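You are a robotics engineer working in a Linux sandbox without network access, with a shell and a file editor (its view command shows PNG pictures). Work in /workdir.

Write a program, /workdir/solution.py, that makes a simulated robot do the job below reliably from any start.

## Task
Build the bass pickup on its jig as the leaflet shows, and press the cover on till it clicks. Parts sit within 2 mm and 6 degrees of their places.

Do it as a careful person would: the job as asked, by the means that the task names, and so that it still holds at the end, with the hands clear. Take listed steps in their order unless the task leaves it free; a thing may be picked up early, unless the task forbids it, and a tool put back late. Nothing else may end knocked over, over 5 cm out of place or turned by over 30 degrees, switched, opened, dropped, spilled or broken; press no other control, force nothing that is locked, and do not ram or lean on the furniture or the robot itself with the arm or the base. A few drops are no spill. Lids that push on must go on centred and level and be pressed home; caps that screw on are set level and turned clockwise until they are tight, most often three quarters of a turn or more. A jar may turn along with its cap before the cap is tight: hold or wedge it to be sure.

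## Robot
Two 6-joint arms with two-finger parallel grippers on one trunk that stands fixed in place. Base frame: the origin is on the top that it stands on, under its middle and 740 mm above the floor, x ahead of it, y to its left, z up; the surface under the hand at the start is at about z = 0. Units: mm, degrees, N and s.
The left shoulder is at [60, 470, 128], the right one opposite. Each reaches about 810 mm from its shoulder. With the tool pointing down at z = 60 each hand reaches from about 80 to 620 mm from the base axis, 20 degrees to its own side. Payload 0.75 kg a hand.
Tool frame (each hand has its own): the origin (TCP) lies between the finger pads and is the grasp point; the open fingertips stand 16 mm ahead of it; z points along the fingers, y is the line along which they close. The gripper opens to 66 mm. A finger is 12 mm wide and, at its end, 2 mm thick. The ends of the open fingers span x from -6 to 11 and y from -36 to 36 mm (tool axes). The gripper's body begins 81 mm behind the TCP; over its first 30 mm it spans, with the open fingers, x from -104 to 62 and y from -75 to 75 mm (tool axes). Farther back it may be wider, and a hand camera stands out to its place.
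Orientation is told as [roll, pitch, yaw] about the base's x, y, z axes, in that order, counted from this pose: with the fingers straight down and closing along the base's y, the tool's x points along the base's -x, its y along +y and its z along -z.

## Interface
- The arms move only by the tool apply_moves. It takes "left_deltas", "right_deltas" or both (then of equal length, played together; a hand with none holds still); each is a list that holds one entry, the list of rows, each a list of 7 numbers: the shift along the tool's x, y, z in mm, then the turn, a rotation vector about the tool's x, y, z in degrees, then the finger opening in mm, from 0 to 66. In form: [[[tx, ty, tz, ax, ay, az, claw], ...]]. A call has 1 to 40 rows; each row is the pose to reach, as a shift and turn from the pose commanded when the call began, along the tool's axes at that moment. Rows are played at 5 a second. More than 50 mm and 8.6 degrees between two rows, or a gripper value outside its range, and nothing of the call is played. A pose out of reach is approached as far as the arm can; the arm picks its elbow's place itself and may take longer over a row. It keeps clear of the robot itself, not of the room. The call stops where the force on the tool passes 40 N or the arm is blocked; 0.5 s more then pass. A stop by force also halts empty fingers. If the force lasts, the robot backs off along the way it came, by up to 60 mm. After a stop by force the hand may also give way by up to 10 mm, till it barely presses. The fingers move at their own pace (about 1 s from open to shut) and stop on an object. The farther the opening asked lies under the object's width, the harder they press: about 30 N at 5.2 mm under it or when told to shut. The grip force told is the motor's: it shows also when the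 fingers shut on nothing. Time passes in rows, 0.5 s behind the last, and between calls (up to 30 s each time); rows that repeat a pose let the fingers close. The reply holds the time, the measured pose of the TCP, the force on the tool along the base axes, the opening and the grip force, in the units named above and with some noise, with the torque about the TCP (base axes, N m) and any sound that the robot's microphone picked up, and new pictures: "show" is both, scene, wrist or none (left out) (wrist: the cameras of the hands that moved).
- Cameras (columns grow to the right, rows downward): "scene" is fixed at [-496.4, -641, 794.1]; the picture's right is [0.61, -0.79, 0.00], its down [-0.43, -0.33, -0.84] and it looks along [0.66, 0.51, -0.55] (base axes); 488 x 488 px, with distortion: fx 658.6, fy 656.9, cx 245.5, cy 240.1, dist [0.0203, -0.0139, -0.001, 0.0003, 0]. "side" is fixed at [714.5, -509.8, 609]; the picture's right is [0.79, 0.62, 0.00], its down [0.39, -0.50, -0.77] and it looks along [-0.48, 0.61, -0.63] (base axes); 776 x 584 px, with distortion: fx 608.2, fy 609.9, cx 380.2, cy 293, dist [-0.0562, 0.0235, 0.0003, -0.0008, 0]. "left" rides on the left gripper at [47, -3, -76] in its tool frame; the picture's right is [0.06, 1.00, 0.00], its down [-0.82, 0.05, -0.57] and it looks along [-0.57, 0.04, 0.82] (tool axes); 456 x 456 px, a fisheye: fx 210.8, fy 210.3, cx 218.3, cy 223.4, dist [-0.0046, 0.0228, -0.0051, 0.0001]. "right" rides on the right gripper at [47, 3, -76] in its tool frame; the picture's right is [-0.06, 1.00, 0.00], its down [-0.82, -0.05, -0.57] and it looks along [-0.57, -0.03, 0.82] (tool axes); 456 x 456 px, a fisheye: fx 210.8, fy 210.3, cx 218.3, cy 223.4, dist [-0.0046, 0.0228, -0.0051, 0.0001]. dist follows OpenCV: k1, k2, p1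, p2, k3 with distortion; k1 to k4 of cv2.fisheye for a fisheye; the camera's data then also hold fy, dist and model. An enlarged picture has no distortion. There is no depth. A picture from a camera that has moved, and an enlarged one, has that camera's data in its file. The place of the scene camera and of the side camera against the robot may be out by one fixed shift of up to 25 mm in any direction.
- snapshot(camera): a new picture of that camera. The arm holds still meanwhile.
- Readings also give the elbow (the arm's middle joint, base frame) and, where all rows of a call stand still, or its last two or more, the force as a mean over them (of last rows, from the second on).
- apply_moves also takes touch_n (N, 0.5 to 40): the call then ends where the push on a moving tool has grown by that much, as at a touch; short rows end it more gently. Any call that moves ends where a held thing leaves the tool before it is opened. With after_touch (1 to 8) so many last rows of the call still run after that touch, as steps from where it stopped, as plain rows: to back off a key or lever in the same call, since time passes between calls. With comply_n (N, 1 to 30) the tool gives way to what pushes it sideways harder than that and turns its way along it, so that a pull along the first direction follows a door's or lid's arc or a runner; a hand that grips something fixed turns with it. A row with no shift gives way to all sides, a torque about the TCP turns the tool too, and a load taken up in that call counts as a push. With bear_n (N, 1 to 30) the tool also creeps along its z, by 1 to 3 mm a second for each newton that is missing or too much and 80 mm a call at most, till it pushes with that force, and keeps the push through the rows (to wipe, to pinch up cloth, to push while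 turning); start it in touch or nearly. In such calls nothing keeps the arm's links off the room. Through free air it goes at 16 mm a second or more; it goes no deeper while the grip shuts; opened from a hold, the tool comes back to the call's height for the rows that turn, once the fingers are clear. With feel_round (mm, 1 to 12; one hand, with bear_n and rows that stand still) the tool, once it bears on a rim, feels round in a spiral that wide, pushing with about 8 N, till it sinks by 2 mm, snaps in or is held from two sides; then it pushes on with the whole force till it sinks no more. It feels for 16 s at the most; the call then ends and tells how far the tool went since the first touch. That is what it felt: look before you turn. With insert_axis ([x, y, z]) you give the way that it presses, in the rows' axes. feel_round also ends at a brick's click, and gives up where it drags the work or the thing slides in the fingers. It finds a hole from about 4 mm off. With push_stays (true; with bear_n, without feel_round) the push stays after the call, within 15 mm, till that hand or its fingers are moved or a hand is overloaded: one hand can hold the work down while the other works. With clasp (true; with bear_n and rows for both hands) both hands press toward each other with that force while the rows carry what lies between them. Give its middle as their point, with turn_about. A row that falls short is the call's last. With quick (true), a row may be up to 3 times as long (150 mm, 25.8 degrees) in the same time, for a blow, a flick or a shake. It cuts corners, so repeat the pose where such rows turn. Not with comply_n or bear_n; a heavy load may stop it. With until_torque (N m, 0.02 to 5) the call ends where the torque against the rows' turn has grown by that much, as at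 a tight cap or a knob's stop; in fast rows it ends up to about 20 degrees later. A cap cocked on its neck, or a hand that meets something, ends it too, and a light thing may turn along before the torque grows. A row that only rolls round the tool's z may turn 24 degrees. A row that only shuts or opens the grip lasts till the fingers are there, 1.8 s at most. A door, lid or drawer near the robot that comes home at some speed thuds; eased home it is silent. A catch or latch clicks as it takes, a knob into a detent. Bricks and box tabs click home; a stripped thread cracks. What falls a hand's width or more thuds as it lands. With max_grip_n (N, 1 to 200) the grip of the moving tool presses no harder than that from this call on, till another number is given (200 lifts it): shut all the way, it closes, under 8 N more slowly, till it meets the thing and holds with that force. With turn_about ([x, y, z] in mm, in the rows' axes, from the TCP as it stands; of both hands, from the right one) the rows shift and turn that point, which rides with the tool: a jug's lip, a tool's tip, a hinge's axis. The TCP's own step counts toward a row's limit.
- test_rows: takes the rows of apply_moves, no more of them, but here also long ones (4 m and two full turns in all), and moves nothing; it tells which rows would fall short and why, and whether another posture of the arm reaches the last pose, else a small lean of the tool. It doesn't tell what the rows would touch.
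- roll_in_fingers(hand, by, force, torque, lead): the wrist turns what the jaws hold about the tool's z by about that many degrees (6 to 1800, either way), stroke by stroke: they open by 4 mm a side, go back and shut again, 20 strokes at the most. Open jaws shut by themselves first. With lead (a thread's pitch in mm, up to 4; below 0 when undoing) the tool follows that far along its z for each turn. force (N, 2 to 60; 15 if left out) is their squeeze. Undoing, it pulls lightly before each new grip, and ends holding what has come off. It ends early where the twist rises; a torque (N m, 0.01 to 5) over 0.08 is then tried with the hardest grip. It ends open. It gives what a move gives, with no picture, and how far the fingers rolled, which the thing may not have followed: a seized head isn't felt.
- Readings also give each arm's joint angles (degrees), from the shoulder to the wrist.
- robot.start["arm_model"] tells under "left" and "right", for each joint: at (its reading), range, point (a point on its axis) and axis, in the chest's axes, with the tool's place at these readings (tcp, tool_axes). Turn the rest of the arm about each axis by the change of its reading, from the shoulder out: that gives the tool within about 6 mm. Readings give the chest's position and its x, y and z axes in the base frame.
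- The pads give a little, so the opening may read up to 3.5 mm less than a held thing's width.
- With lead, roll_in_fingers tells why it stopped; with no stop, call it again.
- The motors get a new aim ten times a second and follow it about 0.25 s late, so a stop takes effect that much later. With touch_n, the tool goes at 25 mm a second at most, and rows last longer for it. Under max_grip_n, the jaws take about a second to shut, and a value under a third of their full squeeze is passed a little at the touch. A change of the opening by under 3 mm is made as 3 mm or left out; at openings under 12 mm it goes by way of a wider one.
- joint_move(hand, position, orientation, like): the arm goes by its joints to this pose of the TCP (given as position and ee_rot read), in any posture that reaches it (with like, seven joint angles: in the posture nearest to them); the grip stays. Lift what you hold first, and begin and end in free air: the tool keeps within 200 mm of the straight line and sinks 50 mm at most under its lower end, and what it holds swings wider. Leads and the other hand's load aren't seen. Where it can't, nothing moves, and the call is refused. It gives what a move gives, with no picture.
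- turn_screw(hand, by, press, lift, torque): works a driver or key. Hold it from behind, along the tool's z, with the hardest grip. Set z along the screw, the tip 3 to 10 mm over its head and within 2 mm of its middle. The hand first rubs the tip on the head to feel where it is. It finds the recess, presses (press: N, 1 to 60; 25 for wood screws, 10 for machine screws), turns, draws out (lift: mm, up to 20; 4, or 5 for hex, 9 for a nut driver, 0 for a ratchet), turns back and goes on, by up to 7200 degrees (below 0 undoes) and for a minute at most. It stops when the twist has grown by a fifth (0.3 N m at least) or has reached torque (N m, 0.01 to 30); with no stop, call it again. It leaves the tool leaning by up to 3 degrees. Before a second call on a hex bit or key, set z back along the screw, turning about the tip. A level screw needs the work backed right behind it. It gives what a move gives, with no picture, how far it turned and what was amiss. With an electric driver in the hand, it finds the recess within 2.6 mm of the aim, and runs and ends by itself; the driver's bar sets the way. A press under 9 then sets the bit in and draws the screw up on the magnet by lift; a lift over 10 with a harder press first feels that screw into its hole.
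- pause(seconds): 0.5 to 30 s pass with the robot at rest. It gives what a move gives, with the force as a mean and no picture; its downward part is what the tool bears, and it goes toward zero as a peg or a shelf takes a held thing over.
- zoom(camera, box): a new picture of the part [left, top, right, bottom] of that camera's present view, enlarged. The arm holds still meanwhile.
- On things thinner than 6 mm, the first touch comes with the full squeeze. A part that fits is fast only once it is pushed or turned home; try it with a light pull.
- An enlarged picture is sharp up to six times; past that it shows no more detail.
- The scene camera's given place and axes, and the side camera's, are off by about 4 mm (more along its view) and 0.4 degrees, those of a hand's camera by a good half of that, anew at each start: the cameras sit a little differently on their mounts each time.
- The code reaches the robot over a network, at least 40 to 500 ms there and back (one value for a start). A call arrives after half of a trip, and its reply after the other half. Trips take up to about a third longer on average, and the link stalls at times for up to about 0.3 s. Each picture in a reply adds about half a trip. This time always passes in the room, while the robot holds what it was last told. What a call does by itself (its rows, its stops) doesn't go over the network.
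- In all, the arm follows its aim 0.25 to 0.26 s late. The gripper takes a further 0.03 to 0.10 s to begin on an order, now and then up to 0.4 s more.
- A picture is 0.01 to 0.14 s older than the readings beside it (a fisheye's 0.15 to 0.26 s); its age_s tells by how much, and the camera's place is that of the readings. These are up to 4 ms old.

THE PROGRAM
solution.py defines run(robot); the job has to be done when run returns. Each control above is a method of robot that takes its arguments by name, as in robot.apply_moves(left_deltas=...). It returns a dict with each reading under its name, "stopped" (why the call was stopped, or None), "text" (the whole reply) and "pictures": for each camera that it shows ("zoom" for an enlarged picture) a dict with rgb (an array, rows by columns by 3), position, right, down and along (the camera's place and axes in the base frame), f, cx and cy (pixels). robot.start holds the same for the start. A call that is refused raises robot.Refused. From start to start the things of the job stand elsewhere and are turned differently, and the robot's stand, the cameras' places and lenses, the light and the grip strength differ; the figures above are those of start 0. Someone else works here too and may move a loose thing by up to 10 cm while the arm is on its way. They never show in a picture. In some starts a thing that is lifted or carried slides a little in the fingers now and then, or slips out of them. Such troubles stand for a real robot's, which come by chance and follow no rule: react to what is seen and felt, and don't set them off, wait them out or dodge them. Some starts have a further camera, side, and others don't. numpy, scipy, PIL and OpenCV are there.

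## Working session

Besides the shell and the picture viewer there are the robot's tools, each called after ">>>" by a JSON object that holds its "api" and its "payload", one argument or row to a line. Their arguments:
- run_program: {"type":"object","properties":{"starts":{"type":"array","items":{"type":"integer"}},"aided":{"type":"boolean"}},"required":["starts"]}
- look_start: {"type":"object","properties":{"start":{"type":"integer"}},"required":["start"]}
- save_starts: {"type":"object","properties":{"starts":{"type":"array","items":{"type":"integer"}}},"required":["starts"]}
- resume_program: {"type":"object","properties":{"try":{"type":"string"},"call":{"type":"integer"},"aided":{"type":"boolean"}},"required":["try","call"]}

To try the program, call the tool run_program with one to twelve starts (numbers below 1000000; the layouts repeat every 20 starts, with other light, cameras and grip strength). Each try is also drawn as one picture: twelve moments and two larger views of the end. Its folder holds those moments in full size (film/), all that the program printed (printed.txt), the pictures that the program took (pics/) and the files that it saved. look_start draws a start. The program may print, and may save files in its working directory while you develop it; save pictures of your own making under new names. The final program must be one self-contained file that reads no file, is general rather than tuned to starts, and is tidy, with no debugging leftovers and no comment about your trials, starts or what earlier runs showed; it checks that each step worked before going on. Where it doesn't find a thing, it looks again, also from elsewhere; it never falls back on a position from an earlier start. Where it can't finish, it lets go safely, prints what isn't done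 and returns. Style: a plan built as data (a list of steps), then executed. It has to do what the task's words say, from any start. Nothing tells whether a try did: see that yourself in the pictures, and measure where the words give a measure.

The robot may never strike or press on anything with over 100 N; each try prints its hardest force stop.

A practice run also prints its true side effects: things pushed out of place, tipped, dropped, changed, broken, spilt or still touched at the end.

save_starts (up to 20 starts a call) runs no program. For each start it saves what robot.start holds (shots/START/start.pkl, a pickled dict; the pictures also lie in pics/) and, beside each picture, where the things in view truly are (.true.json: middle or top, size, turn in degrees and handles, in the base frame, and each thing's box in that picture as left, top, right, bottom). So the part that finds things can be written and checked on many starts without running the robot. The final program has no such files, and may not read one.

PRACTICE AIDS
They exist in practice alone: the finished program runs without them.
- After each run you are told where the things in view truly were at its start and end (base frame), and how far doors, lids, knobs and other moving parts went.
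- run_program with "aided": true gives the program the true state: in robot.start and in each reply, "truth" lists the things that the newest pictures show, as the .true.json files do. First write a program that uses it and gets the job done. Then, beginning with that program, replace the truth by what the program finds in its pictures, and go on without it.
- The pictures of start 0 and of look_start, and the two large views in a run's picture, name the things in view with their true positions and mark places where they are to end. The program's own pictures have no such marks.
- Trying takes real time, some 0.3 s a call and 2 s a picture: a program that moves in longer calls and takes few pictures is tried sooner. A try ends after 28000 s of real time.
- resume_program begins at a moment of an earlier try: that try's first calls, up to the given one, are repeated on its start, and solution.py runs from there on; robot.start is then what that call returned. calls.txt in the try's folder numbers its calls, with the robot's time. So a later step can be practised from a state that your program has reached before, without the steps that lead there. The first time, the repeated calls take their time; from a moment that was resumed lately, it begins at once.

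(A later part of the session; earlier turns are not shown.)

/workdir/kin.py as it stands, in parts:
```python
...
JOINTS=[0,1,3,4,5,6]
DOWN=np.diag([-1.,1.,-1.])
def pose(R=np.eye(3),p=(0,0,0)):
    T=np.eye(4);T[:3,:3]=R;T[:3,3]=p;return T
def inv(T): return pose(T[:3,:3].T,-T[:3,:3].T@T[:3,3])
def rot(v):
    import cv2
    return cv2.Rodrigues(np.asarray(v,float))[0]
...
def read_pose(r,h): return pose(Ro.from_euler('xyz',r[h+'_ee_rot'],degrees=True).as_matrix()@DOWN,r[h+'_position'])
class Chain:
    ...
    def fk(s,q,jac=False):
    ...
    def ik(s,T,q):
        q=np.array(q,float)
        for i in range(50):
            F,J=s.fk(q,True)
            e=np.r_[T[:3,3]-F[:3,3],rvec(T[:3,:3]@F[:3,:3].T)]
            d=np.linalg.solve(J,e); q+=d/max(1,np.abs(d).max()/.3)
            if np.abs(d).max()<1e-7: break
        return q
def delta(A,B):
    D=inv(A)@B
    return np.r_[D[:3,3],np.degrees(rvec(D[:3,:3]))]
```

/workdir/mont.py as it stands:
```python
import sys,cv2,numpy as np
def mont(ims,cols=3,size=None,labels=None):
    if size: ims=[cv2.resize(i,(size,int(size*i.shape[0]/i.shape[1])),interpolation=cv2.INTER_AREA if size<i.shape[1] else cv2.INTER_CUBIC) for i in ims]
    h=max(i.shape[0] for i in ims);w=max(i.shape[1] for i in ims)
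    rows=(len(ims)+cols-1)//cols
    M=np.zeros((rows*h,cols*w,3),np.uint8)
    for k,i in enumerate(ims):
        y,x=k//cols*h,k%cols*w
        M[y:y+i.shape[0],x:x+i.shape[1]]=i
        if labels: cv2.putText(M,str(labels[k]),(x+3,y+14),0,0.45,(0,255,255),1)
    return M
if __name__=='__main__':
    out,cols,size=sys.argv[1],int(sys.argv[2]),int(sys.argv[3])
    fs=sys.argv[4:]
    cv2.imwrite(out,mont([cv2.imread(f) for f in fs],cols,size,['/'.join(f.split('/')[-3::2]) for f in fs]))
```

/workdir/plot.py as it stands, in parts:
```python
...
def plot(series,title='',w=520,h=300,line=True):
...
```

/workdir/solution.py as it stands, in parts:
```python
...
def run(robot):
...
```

View /workdir/v/a.png

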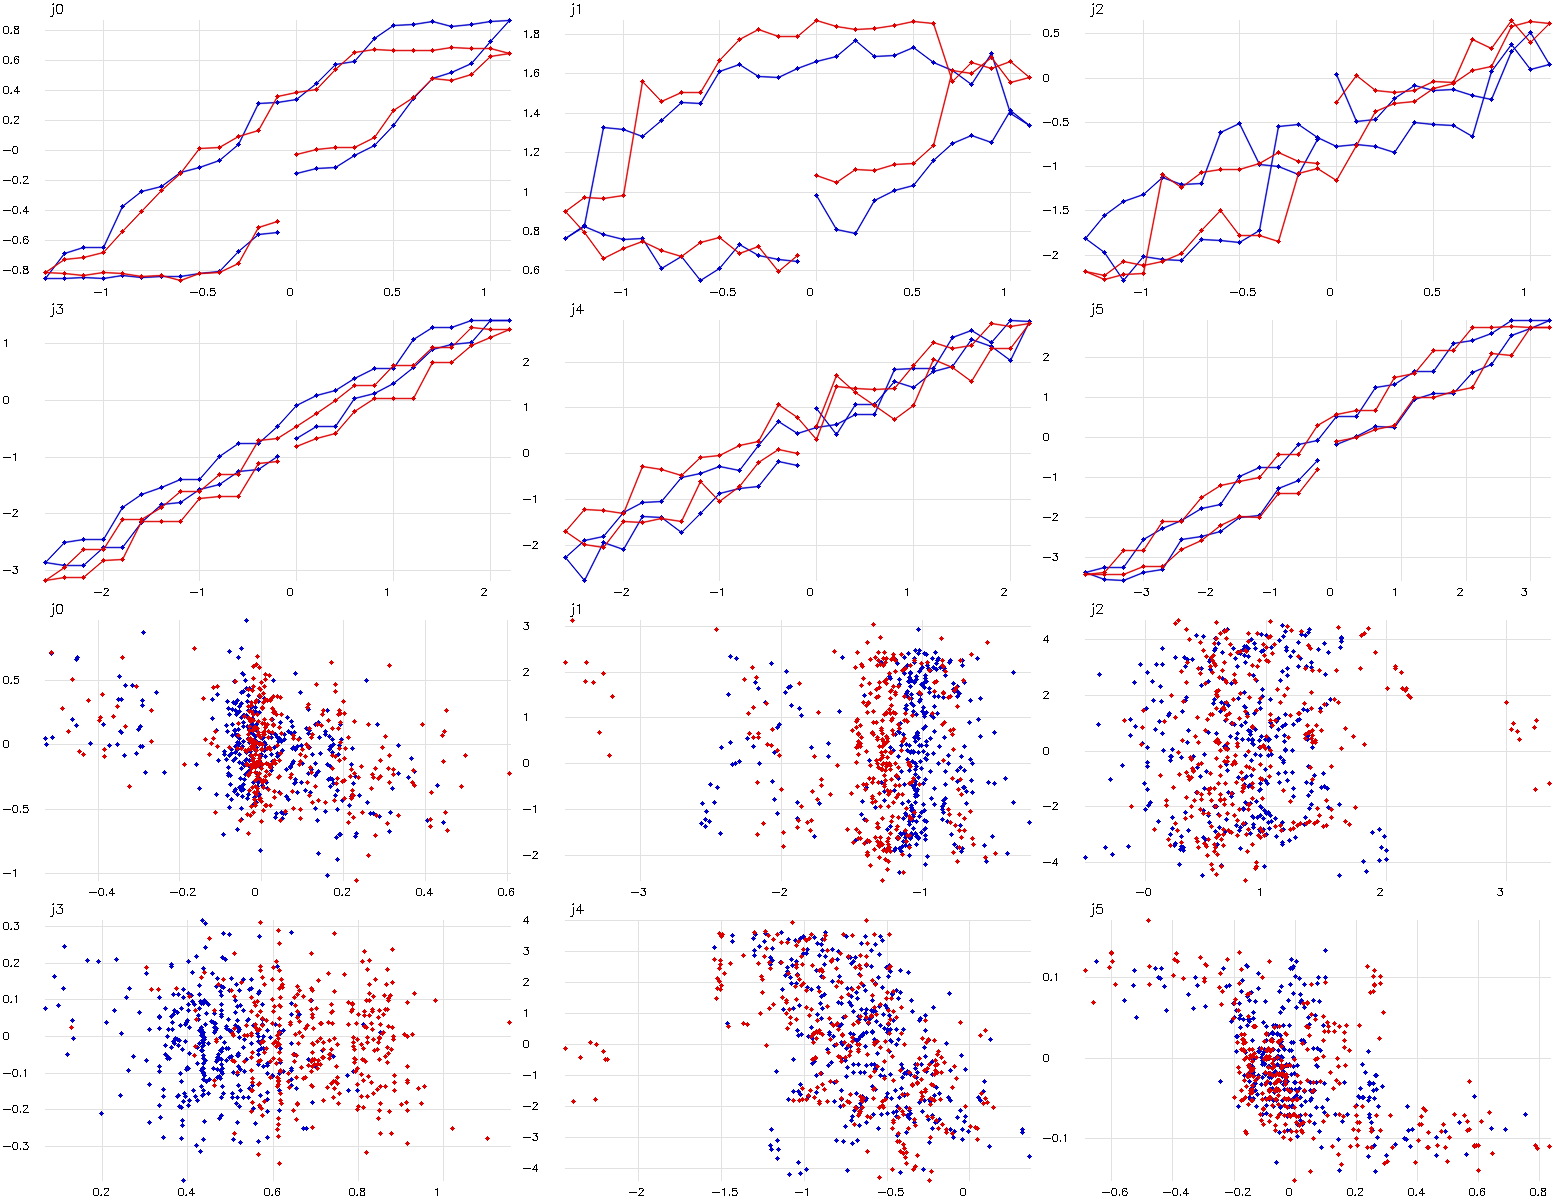

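```bash
cd /workdir; cat > an1.py <<'E'
import pickle,numpy as np,cv2
from kin import *;from plot import *;from mont import mont
np.set_printoptions(precision=2,suppress=True,linewidth=200)
ims=[];S={}
for run in('006_start1','006_start5'):
    _,st,log=pickle.load(open(f'runs/{run}/log.pkl','rb'))
    ch=Chain(st,'right')
    qc=np.degrees([l[1] for l in log]);qr=np.array([l[2]['right_joint angles'] for l in log])[:,JOINTS]
    for j in range(6):
        S.setdefault(j,[]).extend([qr[:289,j]-qc[0,j]]+([qc[:289,j]-qc[0,j]] if '5' in run[4:] else []))
    F=np.array([l[2]['right_force'] for l in log])
    S.setdefault(6,[]).append(F[:289,1])
cv2.imwrite('v/a.png',mont([plot(S[j],'j%d'%(j),w=1500,h=200) for j in range(7)],1))
E
python3 an1.py
```

```text
(no output)
```

View /workdir/v/a.png

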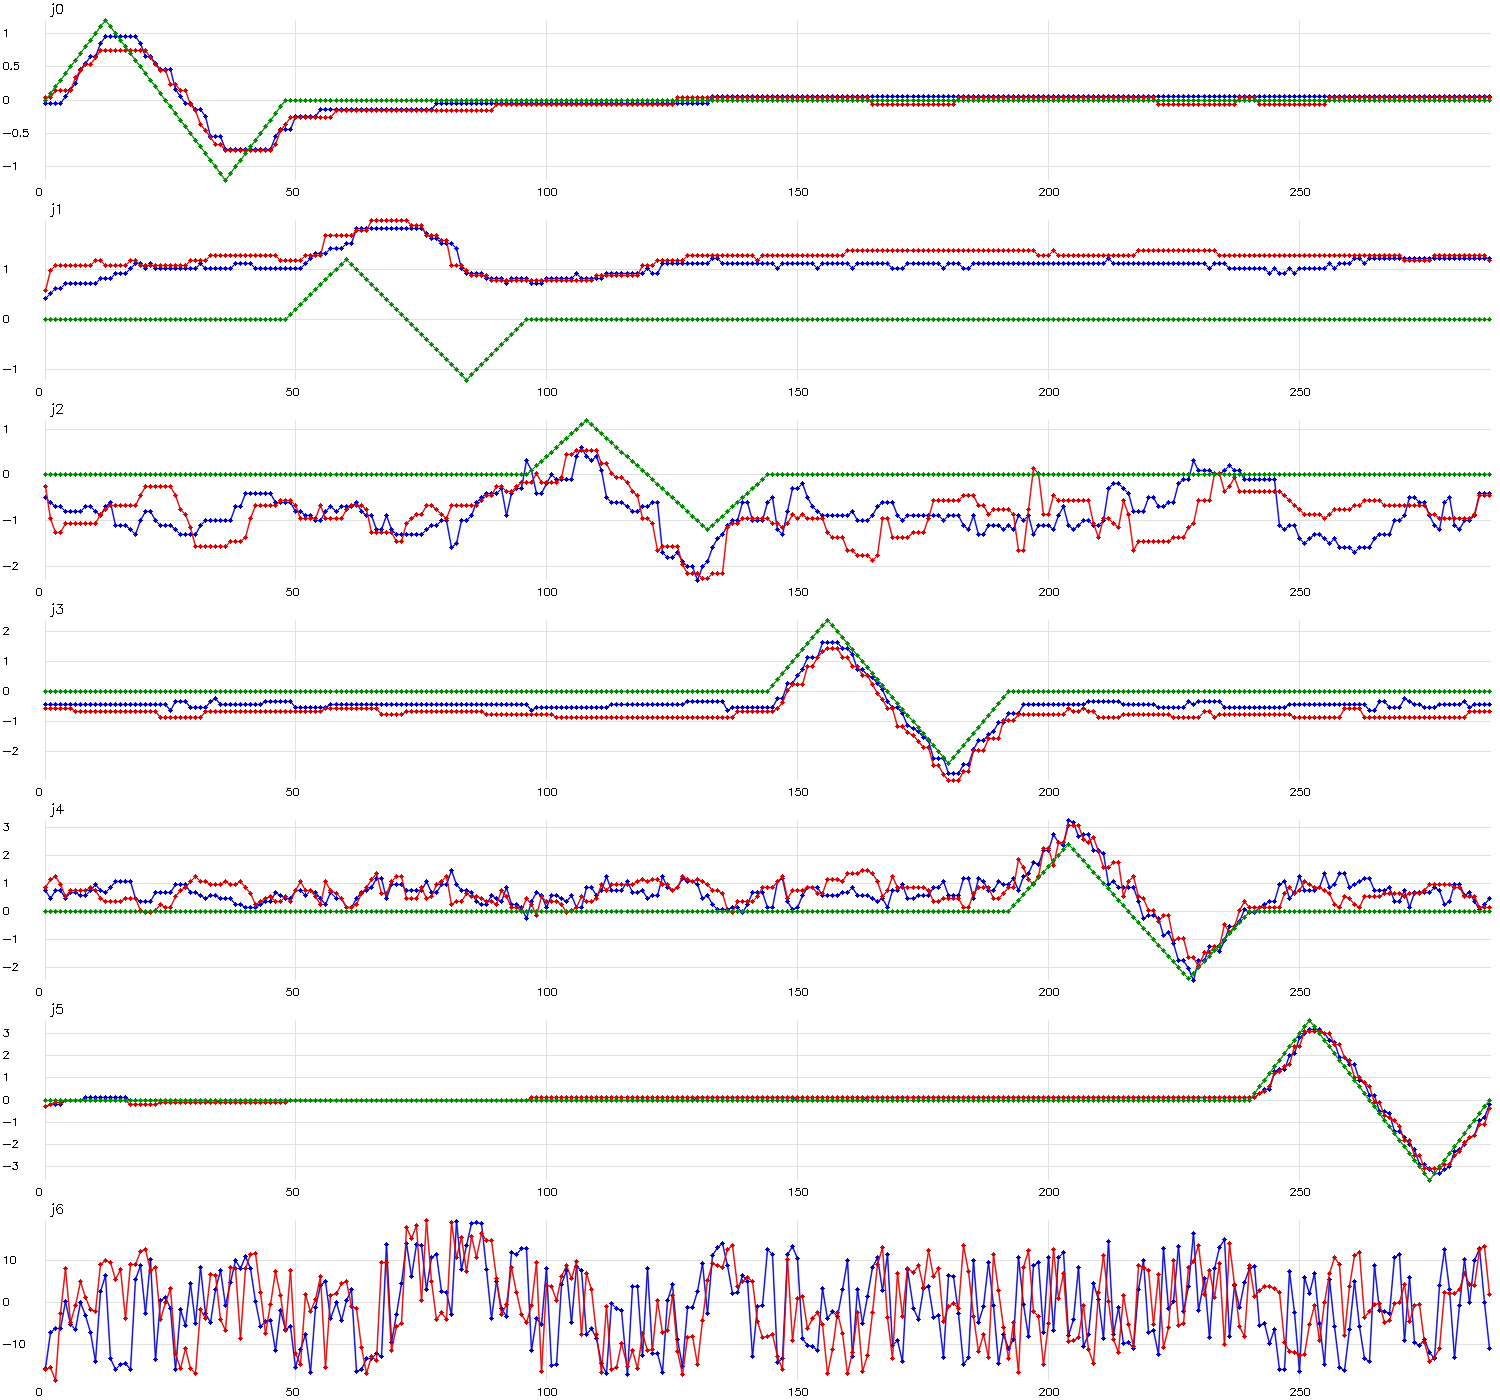

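```bash
cd /workdir; cat > solution.py <<'E'
import numpy as np, sys, pickle
sys.path.insert(0,'/workdir')
from kin import *
def run(robot):
    log=[]
    h='right'; ch=Chain(robot.start,h)
    C=[read_pose(robot.start,h)]; Q=[ch.ik(C[0],ch.at)]
    def rows(rw,tag,**k):
        r=robot.apply_moves(**{h+'_deltas':[[list(map(float,d))+[66] for d in rw]]},**k)
        d=np.array(rw[-1],float)
        C[0]=C[0]@pose(rot(np.radians(d[3:])),d[:3]);Q[0]=ch.ik(C[0],Q[0])
        log.append((tag,Q[0],{a:b for a,b in r.items() if a not in('pictures','truth','text')}))
    def go(qs,tag=''): rows([delta(C[0],ch.fk(q)) for q in qs],tag)
    for P in ([300,30,110],[300,-60,80]):
        qt=ch.ik(pose(DOWN,P),Q[0])
        go([Q[0]+(qt-Q[0])*i/14 for i in range(1,15)],'go')
        for tag,d in [('zero',[0]*6),('tinyT',[0,0,.001,0,0,0]),('T.1',[0,0,.1,0,0,0]),('T.5',[0,0,.5,0,0,0]),('T2',[0,0,2,0,0,0]),('tinyR',[0,0,0,0,0,.001]),('R.05',[0,0,0,0,0,.05]),('R.3',[0,0,0,0,0,.3]),('R3',[0,0,0,0,0,3])]:
            for i in range(14): rows([np.array(d)*(-1)**i],tag)
        for i in range(14): rows([np.array([0,0,0,0,0,3])*(-1)**i]*4,'R3hold')
    pickle.dump((robot.start['arm_model'],{k:v for k,v in robot.start.items() if k!='pictures'},log),open('log.pkl','wb'))
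E
cat > an1.py <<'E'
import pickle,numpy as np,cv2,sys
from kin import *;from plot import *;from mont import mont
np.set_printoptions(precision=2,suppress=True,linewidth=200)
_,st,log=pickle.load(open(f'{sys.argv[1]}/log.pkl','rb'))
ch=Chain(st,'right')
qc=np.degrees([l[1] for l in log]);qr=np.array([l[2]['right_joint angles'] for l in log])[:,JOINTS]
E=np.array([read_pose(l[2],'right')[:3,3]-ch.fk(l[1])[:3,3] for l in log])
F=np.array([l[2]['right_force'] for l in log])
print([(i,l[0]) for i,l in enumerate(log) if i==0 or l[0]!=log[i-1][0]])
cv2.imwrite('v/a.png',mont([plot(list((qr-qc).T[:3]),'j012',w=1500,h=250),plot(list((qr-qc).T[3:]),'j345',w=1500,h=250),plot(list(E.T),'xyz',w=1500,h=250),plot(list(F.T),'F',w=1500,h=200)],1))
E
```

```text
(no output)
```

>>> {"api": "run_program", "payload": {
  "starts": [1],
  "aided": true
}}

```text
start 1: the program ran to its end; ended at 239 s after 282 calls; force stops 0; side effects: none; picture: runs/007_start1/film.png
truly, at the start (base frame, mm): pickup jig middle [302.0, 42.0, 17.0], turned -82.0 degrees; brass baseplate middle [267.0, 238.0, 26.0], turned -89.0 degrees; ferrite bar middle [327.0, 239.0, 19.0], turned -89.0 degrees; copper coil middle [292.0, -104.0, 21.0], turned 29.0 degrees; copper coil middle [417.0, -111.0, 21.0], turned 85.0 degrees; steel pole middle [379.0, -77.0, 12.0], turned 17.0 degrees; steel pole middle [438.0, -255.0, 12.0], turned 14.0 degrees; steel pole middle [209.0, -82.0, 12.0], turned -80.0 degrees; steel pole middle [250.0, -219.0, 18.0], turned -90.0 degrees; steel pole middle [377.0, -249.0, 12.0], turned 120.0 degrees; steel pole middle [343.0, -250.0, 12.0], turned -50.0 degrees; steel pole middle [292.0, -183.0, 18.0], turned -90.0 degrees; steel pole middle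 [292.0, -219.0, 18.0], turned -90.0 degrees; pickup cover middle [395.0, 239.0, 19.0], turned -89.0 degrees; shell board middle [322.0, 239.0, 8.0], turned -89.0 degrees; pole block middle [320.0, -165.0, 7.0], turned -90.0 degrees
truly, at the end (base frame, mm): pickup jig middle [302.0, 42.0, 17.0], turned -82.0 degrees; brass baseplate middle [267.0, 238.0, 26.0], turned -89.0 degrees; ferrite bar middle [327.0, 239.0, 19.0], turned -89.0 degrees; copper coil middle [292.0, -104.0, 21.0], turned 29.0 degrees; copper coil middle [417.0, -111.0, 21.0], turned 85.0 degrees; steel pole middle [379.0, -77.0, 12.0], turned 17.0 degrees; steel pole middle [438.0, -255.0, 12.0], turned 14.0 degrees; steel pole middle [209.0, -82.0, 12.0], turned -80.0 degrees; steel pole middle [250.0, -219.0, 18.0], turned -90.0 degrees; steel pole middle [377.0, -249.0, 12.0], turned 120.0 degrees; steel pole middle [343.0, -250.0, 12.0], turned -50.0 degrees; steel pole middle [292.0, -183.0, 18.0], turned -90.0 degrees; steel pole middle [292.0, -219.0, 18.0], turned -90.0 degrees; pickup cover middle [395.0, 239.0, 19.0], turned -89.0 degrees; pole block middle [320.0, -165.0, 7.0], turned -90.0 degrees; pickup leaflet middle [563.0, 40.0, 133.0], turned -95.0 degrees
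```

```bash
cd /workdir; python3 an1.py $(ls -d runs/* | tail -1)
```

```text
[(0, 'go'), (1, 'zero'), (15, 'tinyT'), (29, 'T.1'), (43, 'T.5'), (57, 'T2'), (71, 'tinyR'), (85, 'R.05'), (99, 'R.3'), (113, 'R3'), (127, 'R3hold'), (141, 'go'), (142, 'zero'), (156, 'tinyT'), (170, 'T.1'), (184, 'T.5'), (198, 'T2'), (212, 'tinyR'), (226, 'R.05'), (240, 'R.3'), (254, 'R3'), (268, 'R3hold')]
```

View /workdir/v/a.png

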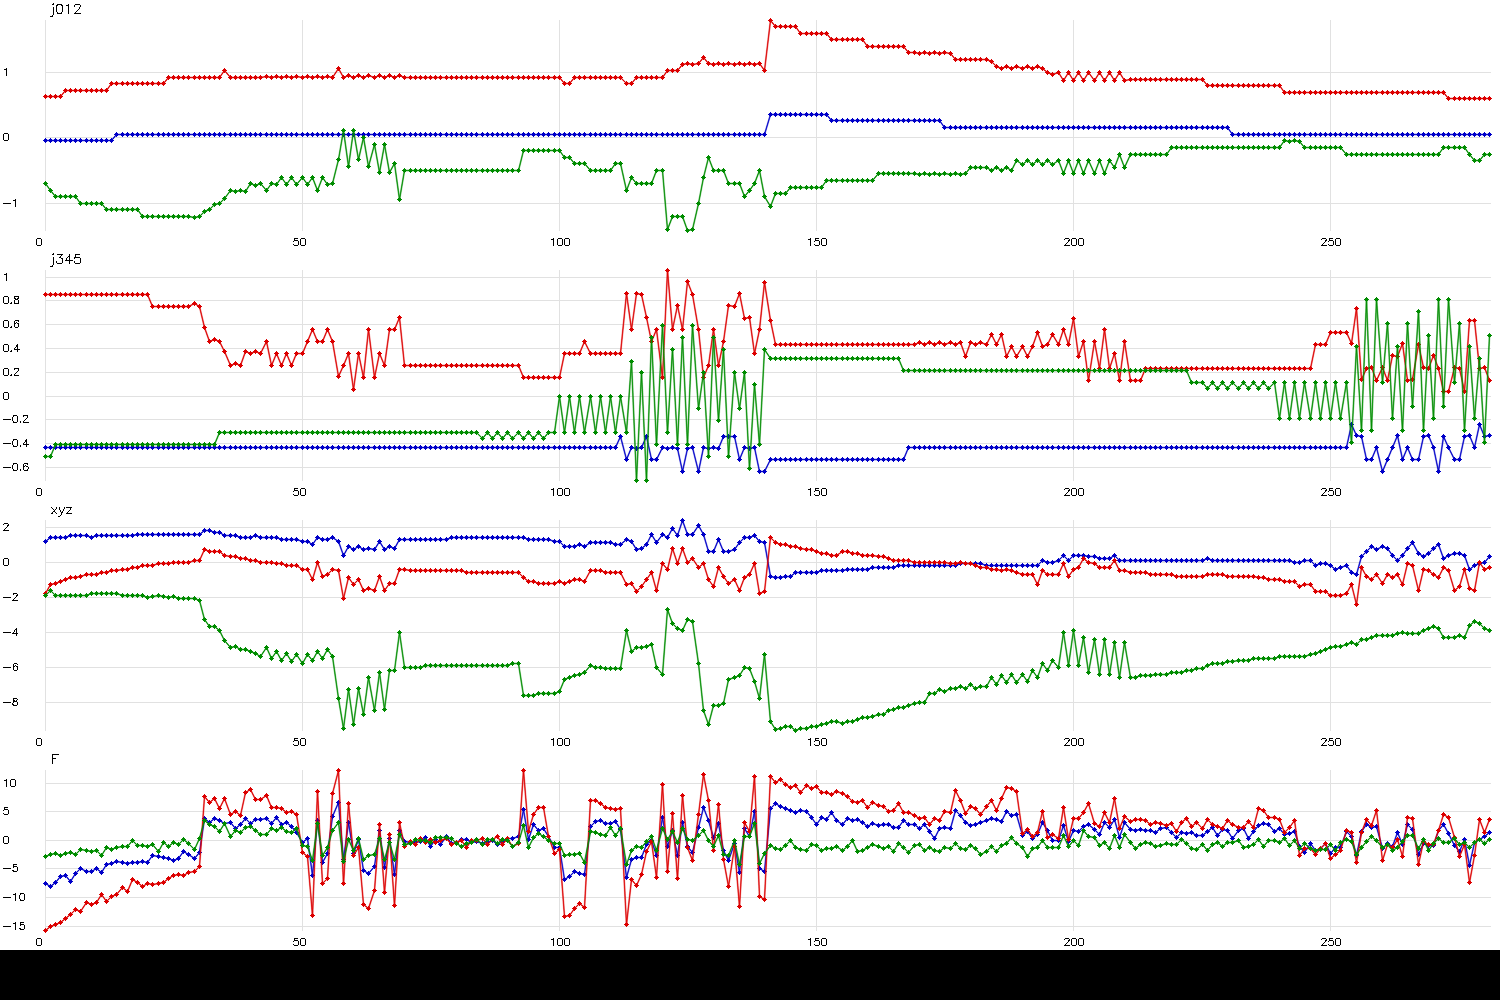

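```bash
cd /workdir
cat > cam.py <<'E'
import numpy as np,cv2
from kin import *
class View:
    def __init__(s,p):
        s.rgb=p.get('rgb');s.f=np.array([p['f'],p.get('fy',p['f'])]);s.c=np.array([p['cx'],p['cy']])
        s.model=p.get('model');s.dist=np.array(p.get('dist',[]),float)
        s.T=pose(Ro.from_matrix(np.array([p['right'],p['down'],p['along']]).T).as_matrix(),p['position'])
    def project(s,X):
        X=np.asarray(X,float)
        if s.model=='fisheye':
            r=np.hypot(X[...,0],X[...,1])+1e-12;t=np.arctan2(r,X[...,2]);t2=t*t;k=s.dist
            return X[...,:2]*(t*(1+t2*(k[0]+t2*(k[1]+t2*(k[2]+t2*k[3]))))/r)[...,None]*s.f+s.c
        u=X[...,:2]/np.maximum(X[...,2:],1e-3)
        if s.model=='radial':
            k=s.dist;x,y=u[...,0],u[...,1];r2=x*x+y*y;g=1+r2*(k[0]+r2*(k[1]+r2*k[4]))
            u=np.stack([x*g+2*k[2]*x*y+k[3]*(r2+2*x*x),y*g+k[2]*(r2+2*y*y)+2*k[3]*x*y],-1)
        return u*s.f+s.c
    def ray(s,px):
        u=(np.asarray(px,float)-s.c)/s.f
        if s.model=='fisheye':
            d=np.hypot(u[...,0],u[...,1])+1e-12;t=d.copy();k=s.dist
            for i in range(12): t2=t*t;t=d/(1+t2*(k[0]+t2*(k[1]+t2*(k[2]+t2*k[3]))))
            return np.concatenate([u*(np.sin(t)/d)[...,None],np.cos(t)[...,None]],-1)
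        v=np.concatenate([u,np.ones(u.shape[:-1]+(1,))],-1)
        return v/np.linalg.norm(v,axis=-1,keepdims=True)
def app(T,X): return np.asarray(X,float)@T[:3,:3].T+T[:3,3]
E
cat > solution.py <<'E'
import numpy as np, sys, pickle
sys.path.insert(0,'/workdir')
from kin import *
from cam import *
def tool(p,yaw,lean_az=0,lean=0):
    a=np.radians(lean_az)
    return pose(rot(np.radians(lean)*np.array([-np.sin(a),np.cos(a),0]))@rot([0,0,np.radians(yaw)])@DOWN,p)
def run(robot):
    log=[];ch={h:Chain(robot.start,h) for h in('left','right')}
    C={h:read_pose(robot.start,h) for h in ch};Q={h:ch[h].ik(C[h],ch[h].at) for h in ch}
    raw={h:View(robot.start['pictures'][h]) for h in ch}
    def go(h,T,w=66):
        d=delta(C[h],T);n=int(max(np.linalg.norm(d[:3])/30,np.linalg.norm(d[3:])/7))+2
        r=robot.apply_moves(**{h+'_deltas':[[list(d*min(1,i/n))+[w] for i in range(1,min(n+2,40)+1)]]})
        C[h]=T
        if r['stopped']: print(r['text'])
        return r
    def shot(h,r,X,rad,tag):
        r1=robot.snapshot(camera=h);v=View(r1['pictures'][h])
        c=app(inv(v.T),X);u=v.project(c);s=rad/np.linalg.norm(c)*210
        box=np.clip([u[0]-s,u[1]-s,u[0]+s,u[1]+s],0,456)
        r2=robot.zoom(camera=h,box=[float(b) for b in box])
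        log.append(dict(h=h,tag=tag,r={a:b for a,b in r.items() if a not in('pictures','truth','text')},raw=r1['pictures'][h],zoom=r2['pictures']['zoom'],cmd=C[h],keys=list(r2)))
    tr={}
    for t in robot.start['truth']: tr.setdefault(t['name'],[]).append(t)
    J=np.array(tr['pickup jig'][0]['centre'])+[0,0,9]
    rng=np.random.default_rng(1)
    go('right',tool([280,-330,200],0));go('left',tool([300,300,200],0))
    try:
      for h,sg in(('left',1),('right',-1)):
        az=np.degrees(np.arctan2(sg*470-J[1],60-J[0]))
        go(h,tool(J+[-20,sg*60,120],az+180))
        for k,dy in enumerate([0,0,0,40,80,120,150,100,60,20,-20,-60,-100,-150,-110,-70,-30,0]):
            T=tool(J+[rng.uniform(-25,5),rng.uniform(-15,15),rng.uniform(50,110)],az+180+dy,az+rng.uniform(-50,50),rng.uniform(5,28))
            shot(h,go(h,T),J,85,'jig')
        names=['brass baseplate','ferrite bar','pickup cover'] if h=='left' else ['copper coil','steel pole']
        for n in names:
            t=tr[n][0];X=np.array(t['centre'])
            for dy,ln in((-50,20),(0,0),(50,25),(100,15),(10,25)):
                az=np.degrees(np.arctan2(sg*470-X[1],60-X[0]))
                T=tool(X+[0,0,55],az+180+dy,az,ln)
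                shot(h,go(h,T),X,max(t['size'])/2+12,n)
        go(h,tool([280,sg*330,200],0))
    finally:
        pickle.dump(({k:v for k,v in robot.start.items() if k!='pictures'},log),open('log.pkl','wb'))
E
```

```text
(no output)
```

>>> {"api": "run_program", "payload": {
  "starts": [1,16],
  "aided": true
}}

```text
start 1: the program ran to its end; ended at 188 s after 189 calls; force stops 0; side effects: none; picture: runs/008_start1/film.png
truly, at the start (base frame, mm): pickup jig middle [302.0, 42.0, 17.0], turned -82.0 degrees; brass baseplate middle [267.0, 238.0, 26.0], turned -89.0 degrees; ferrite bar middle [327.0, 239.0, 19.0], turned -89.0 degrees; copper coil middle [292.0, -104.0, 21.0], turned 29.0 degrees; copper coil middle [417.0, -111.0, 21.0], turned 85.0 degrees; steel pole middle [379.0, -77.0, 12.0], turned 17.0 degrees; steel pole middle [438.0, -255.0, 12.0], turned 14.0 degrees; steel pole middle [209.0, -82.0, 12.0], turned -80.0 degrees; steel pole middle [250.0, -219.0, 18.0], turned -90.0 degrees; steel pole middle [377.0, -249.0, 12.0], turned 120.0 degrees; steel pole middle [343.0, -250.0, 12.0], turned -50.0 degrees; steel pole middle [292.0, -183.0, 18.0], turned -90.0 degrees; steel pole middle [292.0, -219.0, 18.0], turned -90.0 degrees; pickup cover middle [395.0, 239.0, 19.0], turned -89.0 degrees; shell board middle [322.0, 239.0, 8.0], turned -89.0 degrees; pole block middle [320.0, -165.0, 7.0], turned -90.0 degrees
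truly, at the end (base frame, mm): pickup jig middle [302.0, 42.0, 17.0], turned -82.0 degrees; brass baseplate middle [267.0, 238.0, 26.0], turned -89.0 degrees; ferrite bar middle [327.0, 239.0, 19.0], turned -89.0 degrees; copper coil middle [292.0, -104.0, 21.0], turned 29.0 degrees; copper coil middle [417.0, -111.0, 21.0], turned 85.0 degrees; steel pole middle [379.0, -77.0, 12.0], turned 17.0 degrees; steel pole middle [438.0, -255.0, 12.0], turned 14.0 degrees; steel pole middle [209.0, -82.0, 12.0], turned -80.0 degrees; steel pole middle [250.0, -219.0, 18.0], turned -90.0 degrees; steel pole middle [377.0, -249.0, 12.0], turned 120.0 degrees; steel pole middle [343.0, -250.0, 12.0], turned -50.0 degrees; steel pole middle [292.0, -183.0, 18.0], turned -90.0 degrees; steel pole middle [292.0, -219.0, 18.0], turned -90.0 degrees; pickup cover middle [395.0, 239.0, 19.0], turned -89.0 degrees; shell board middle [322.0, 239.0, 8.0], turned -89.0 degrees; pole block middle [320.0, -165.0, 7.0], turned -90.0 degrees

start 16: the program ran to its end; ended at 210 s after 189 calls; force stops 0; side effects: none; picture: runs/008_start16/film.png
truly, at the start (base frame, mm): pickup jig middle [237.0, 42.0, 17.0], turned 53.0 degrees; brass baseplate middle [264.0, 244.0, 26.0], turned -88.0 degrees; ferrite bar middle [324.0, 246.0, 19.0], turned -88.0 degrees; copper coil middle [348.0, -165.0, 21.0], turned -90.0 degrees; copper coil middle [403.0, -165.0, 21.0], turned -90.0 degrees; steel pole middle [252.0, -80.0, 12.0], turned -176.0 degrees; steel pole middle [422.0, -256.0, 12.0], turned -170.0 degrees; steel pole middle [198.0, -81.0, 12.0], turned 53.0 degrees; steel pole middle [250.0, -219.0, 18.0], turned -90.0 degrees; steel pole middle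 [284.0, -251.0, 12.0], turned 96.0 degrees; steel pole middle [292.0, -147.0, 18.0], turned -90.0 degrees; steel pole middle [292.0, -183.0, 18.0], turned -90.0 degrees; steel pole middle [347.0, -251.0, 12.0], turned -14.0 degrees; pickup cover middle [393.0, 289.0, 19.0], turned 137.0 degrees; pole block middle [320.0, -165.0, 7.0], turned -90.0 degrees; shell board middle [319.0, 246.0, 8.0], turned -88.0 degrees
truly, at the end (base frame, mm): pickup jig middle [163.0, 38.0, 17.0], turned 52.0 degrees; brass baseplate middle [264.0, 244.0, 26.0], turned -88.0 degrees; ferrite bar middle [324.0, 246.0, 19.0], turned -88.0 degrees; copper coil middle [348.0, -165.0, 21.0], turned -90.0 degrees; copper coil middle [403.0, -165.0, 21.0], turned -90.0 degrees; steel pole middle [252.0, -80.0, 12.0], turned -176.0 degrees; steel pole middle [422.0, -256.0, 12.0], turned -170.0 degrees; steel pole middle [198.0, -81.0, 12.0], turned 53.0 degrees; steel pole middle [250.0, -219.0, 18.0], turned -90.0 degrees; steel pole middle [284.0, -251.0, 12.0], turned 96.0 degrees; steel pole middle [292.0, -147.0, 18.0], turned -90.0 degrees; steel pole middle [292.0, -183.0, 18.0], turned -90.0 degrees; steel pole middle [347.0, -251.0, 12.0], turned -14.0 degrees; pickup cover middle [393.0, 289.0, 19.0], turned 137.0 degrees; shell board middle [319.0, 246.0, 8.0], turned -88.0 degrees; pole block middle [320.0, -165.0, 7.0], turned -90.0 degrees
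```

```bash
cd /workdir; python3 - <<'E'
import pickle,cv2
from mont import mont
st,log=pickle.load(open('runs/008_start1/log.pkl','rb'))
print(log[0]['keys'],len(log))
cv2.imwrite('v/a.png',mont([l['zoom']['rgb'][...,::-1] for l in log if l['tag']!='jig'],5,380))
E
```

```text
['stopped', 'text', '1.20 times; it has an f, cx and cy of its own', 'truth', 'pictures'] 61
```

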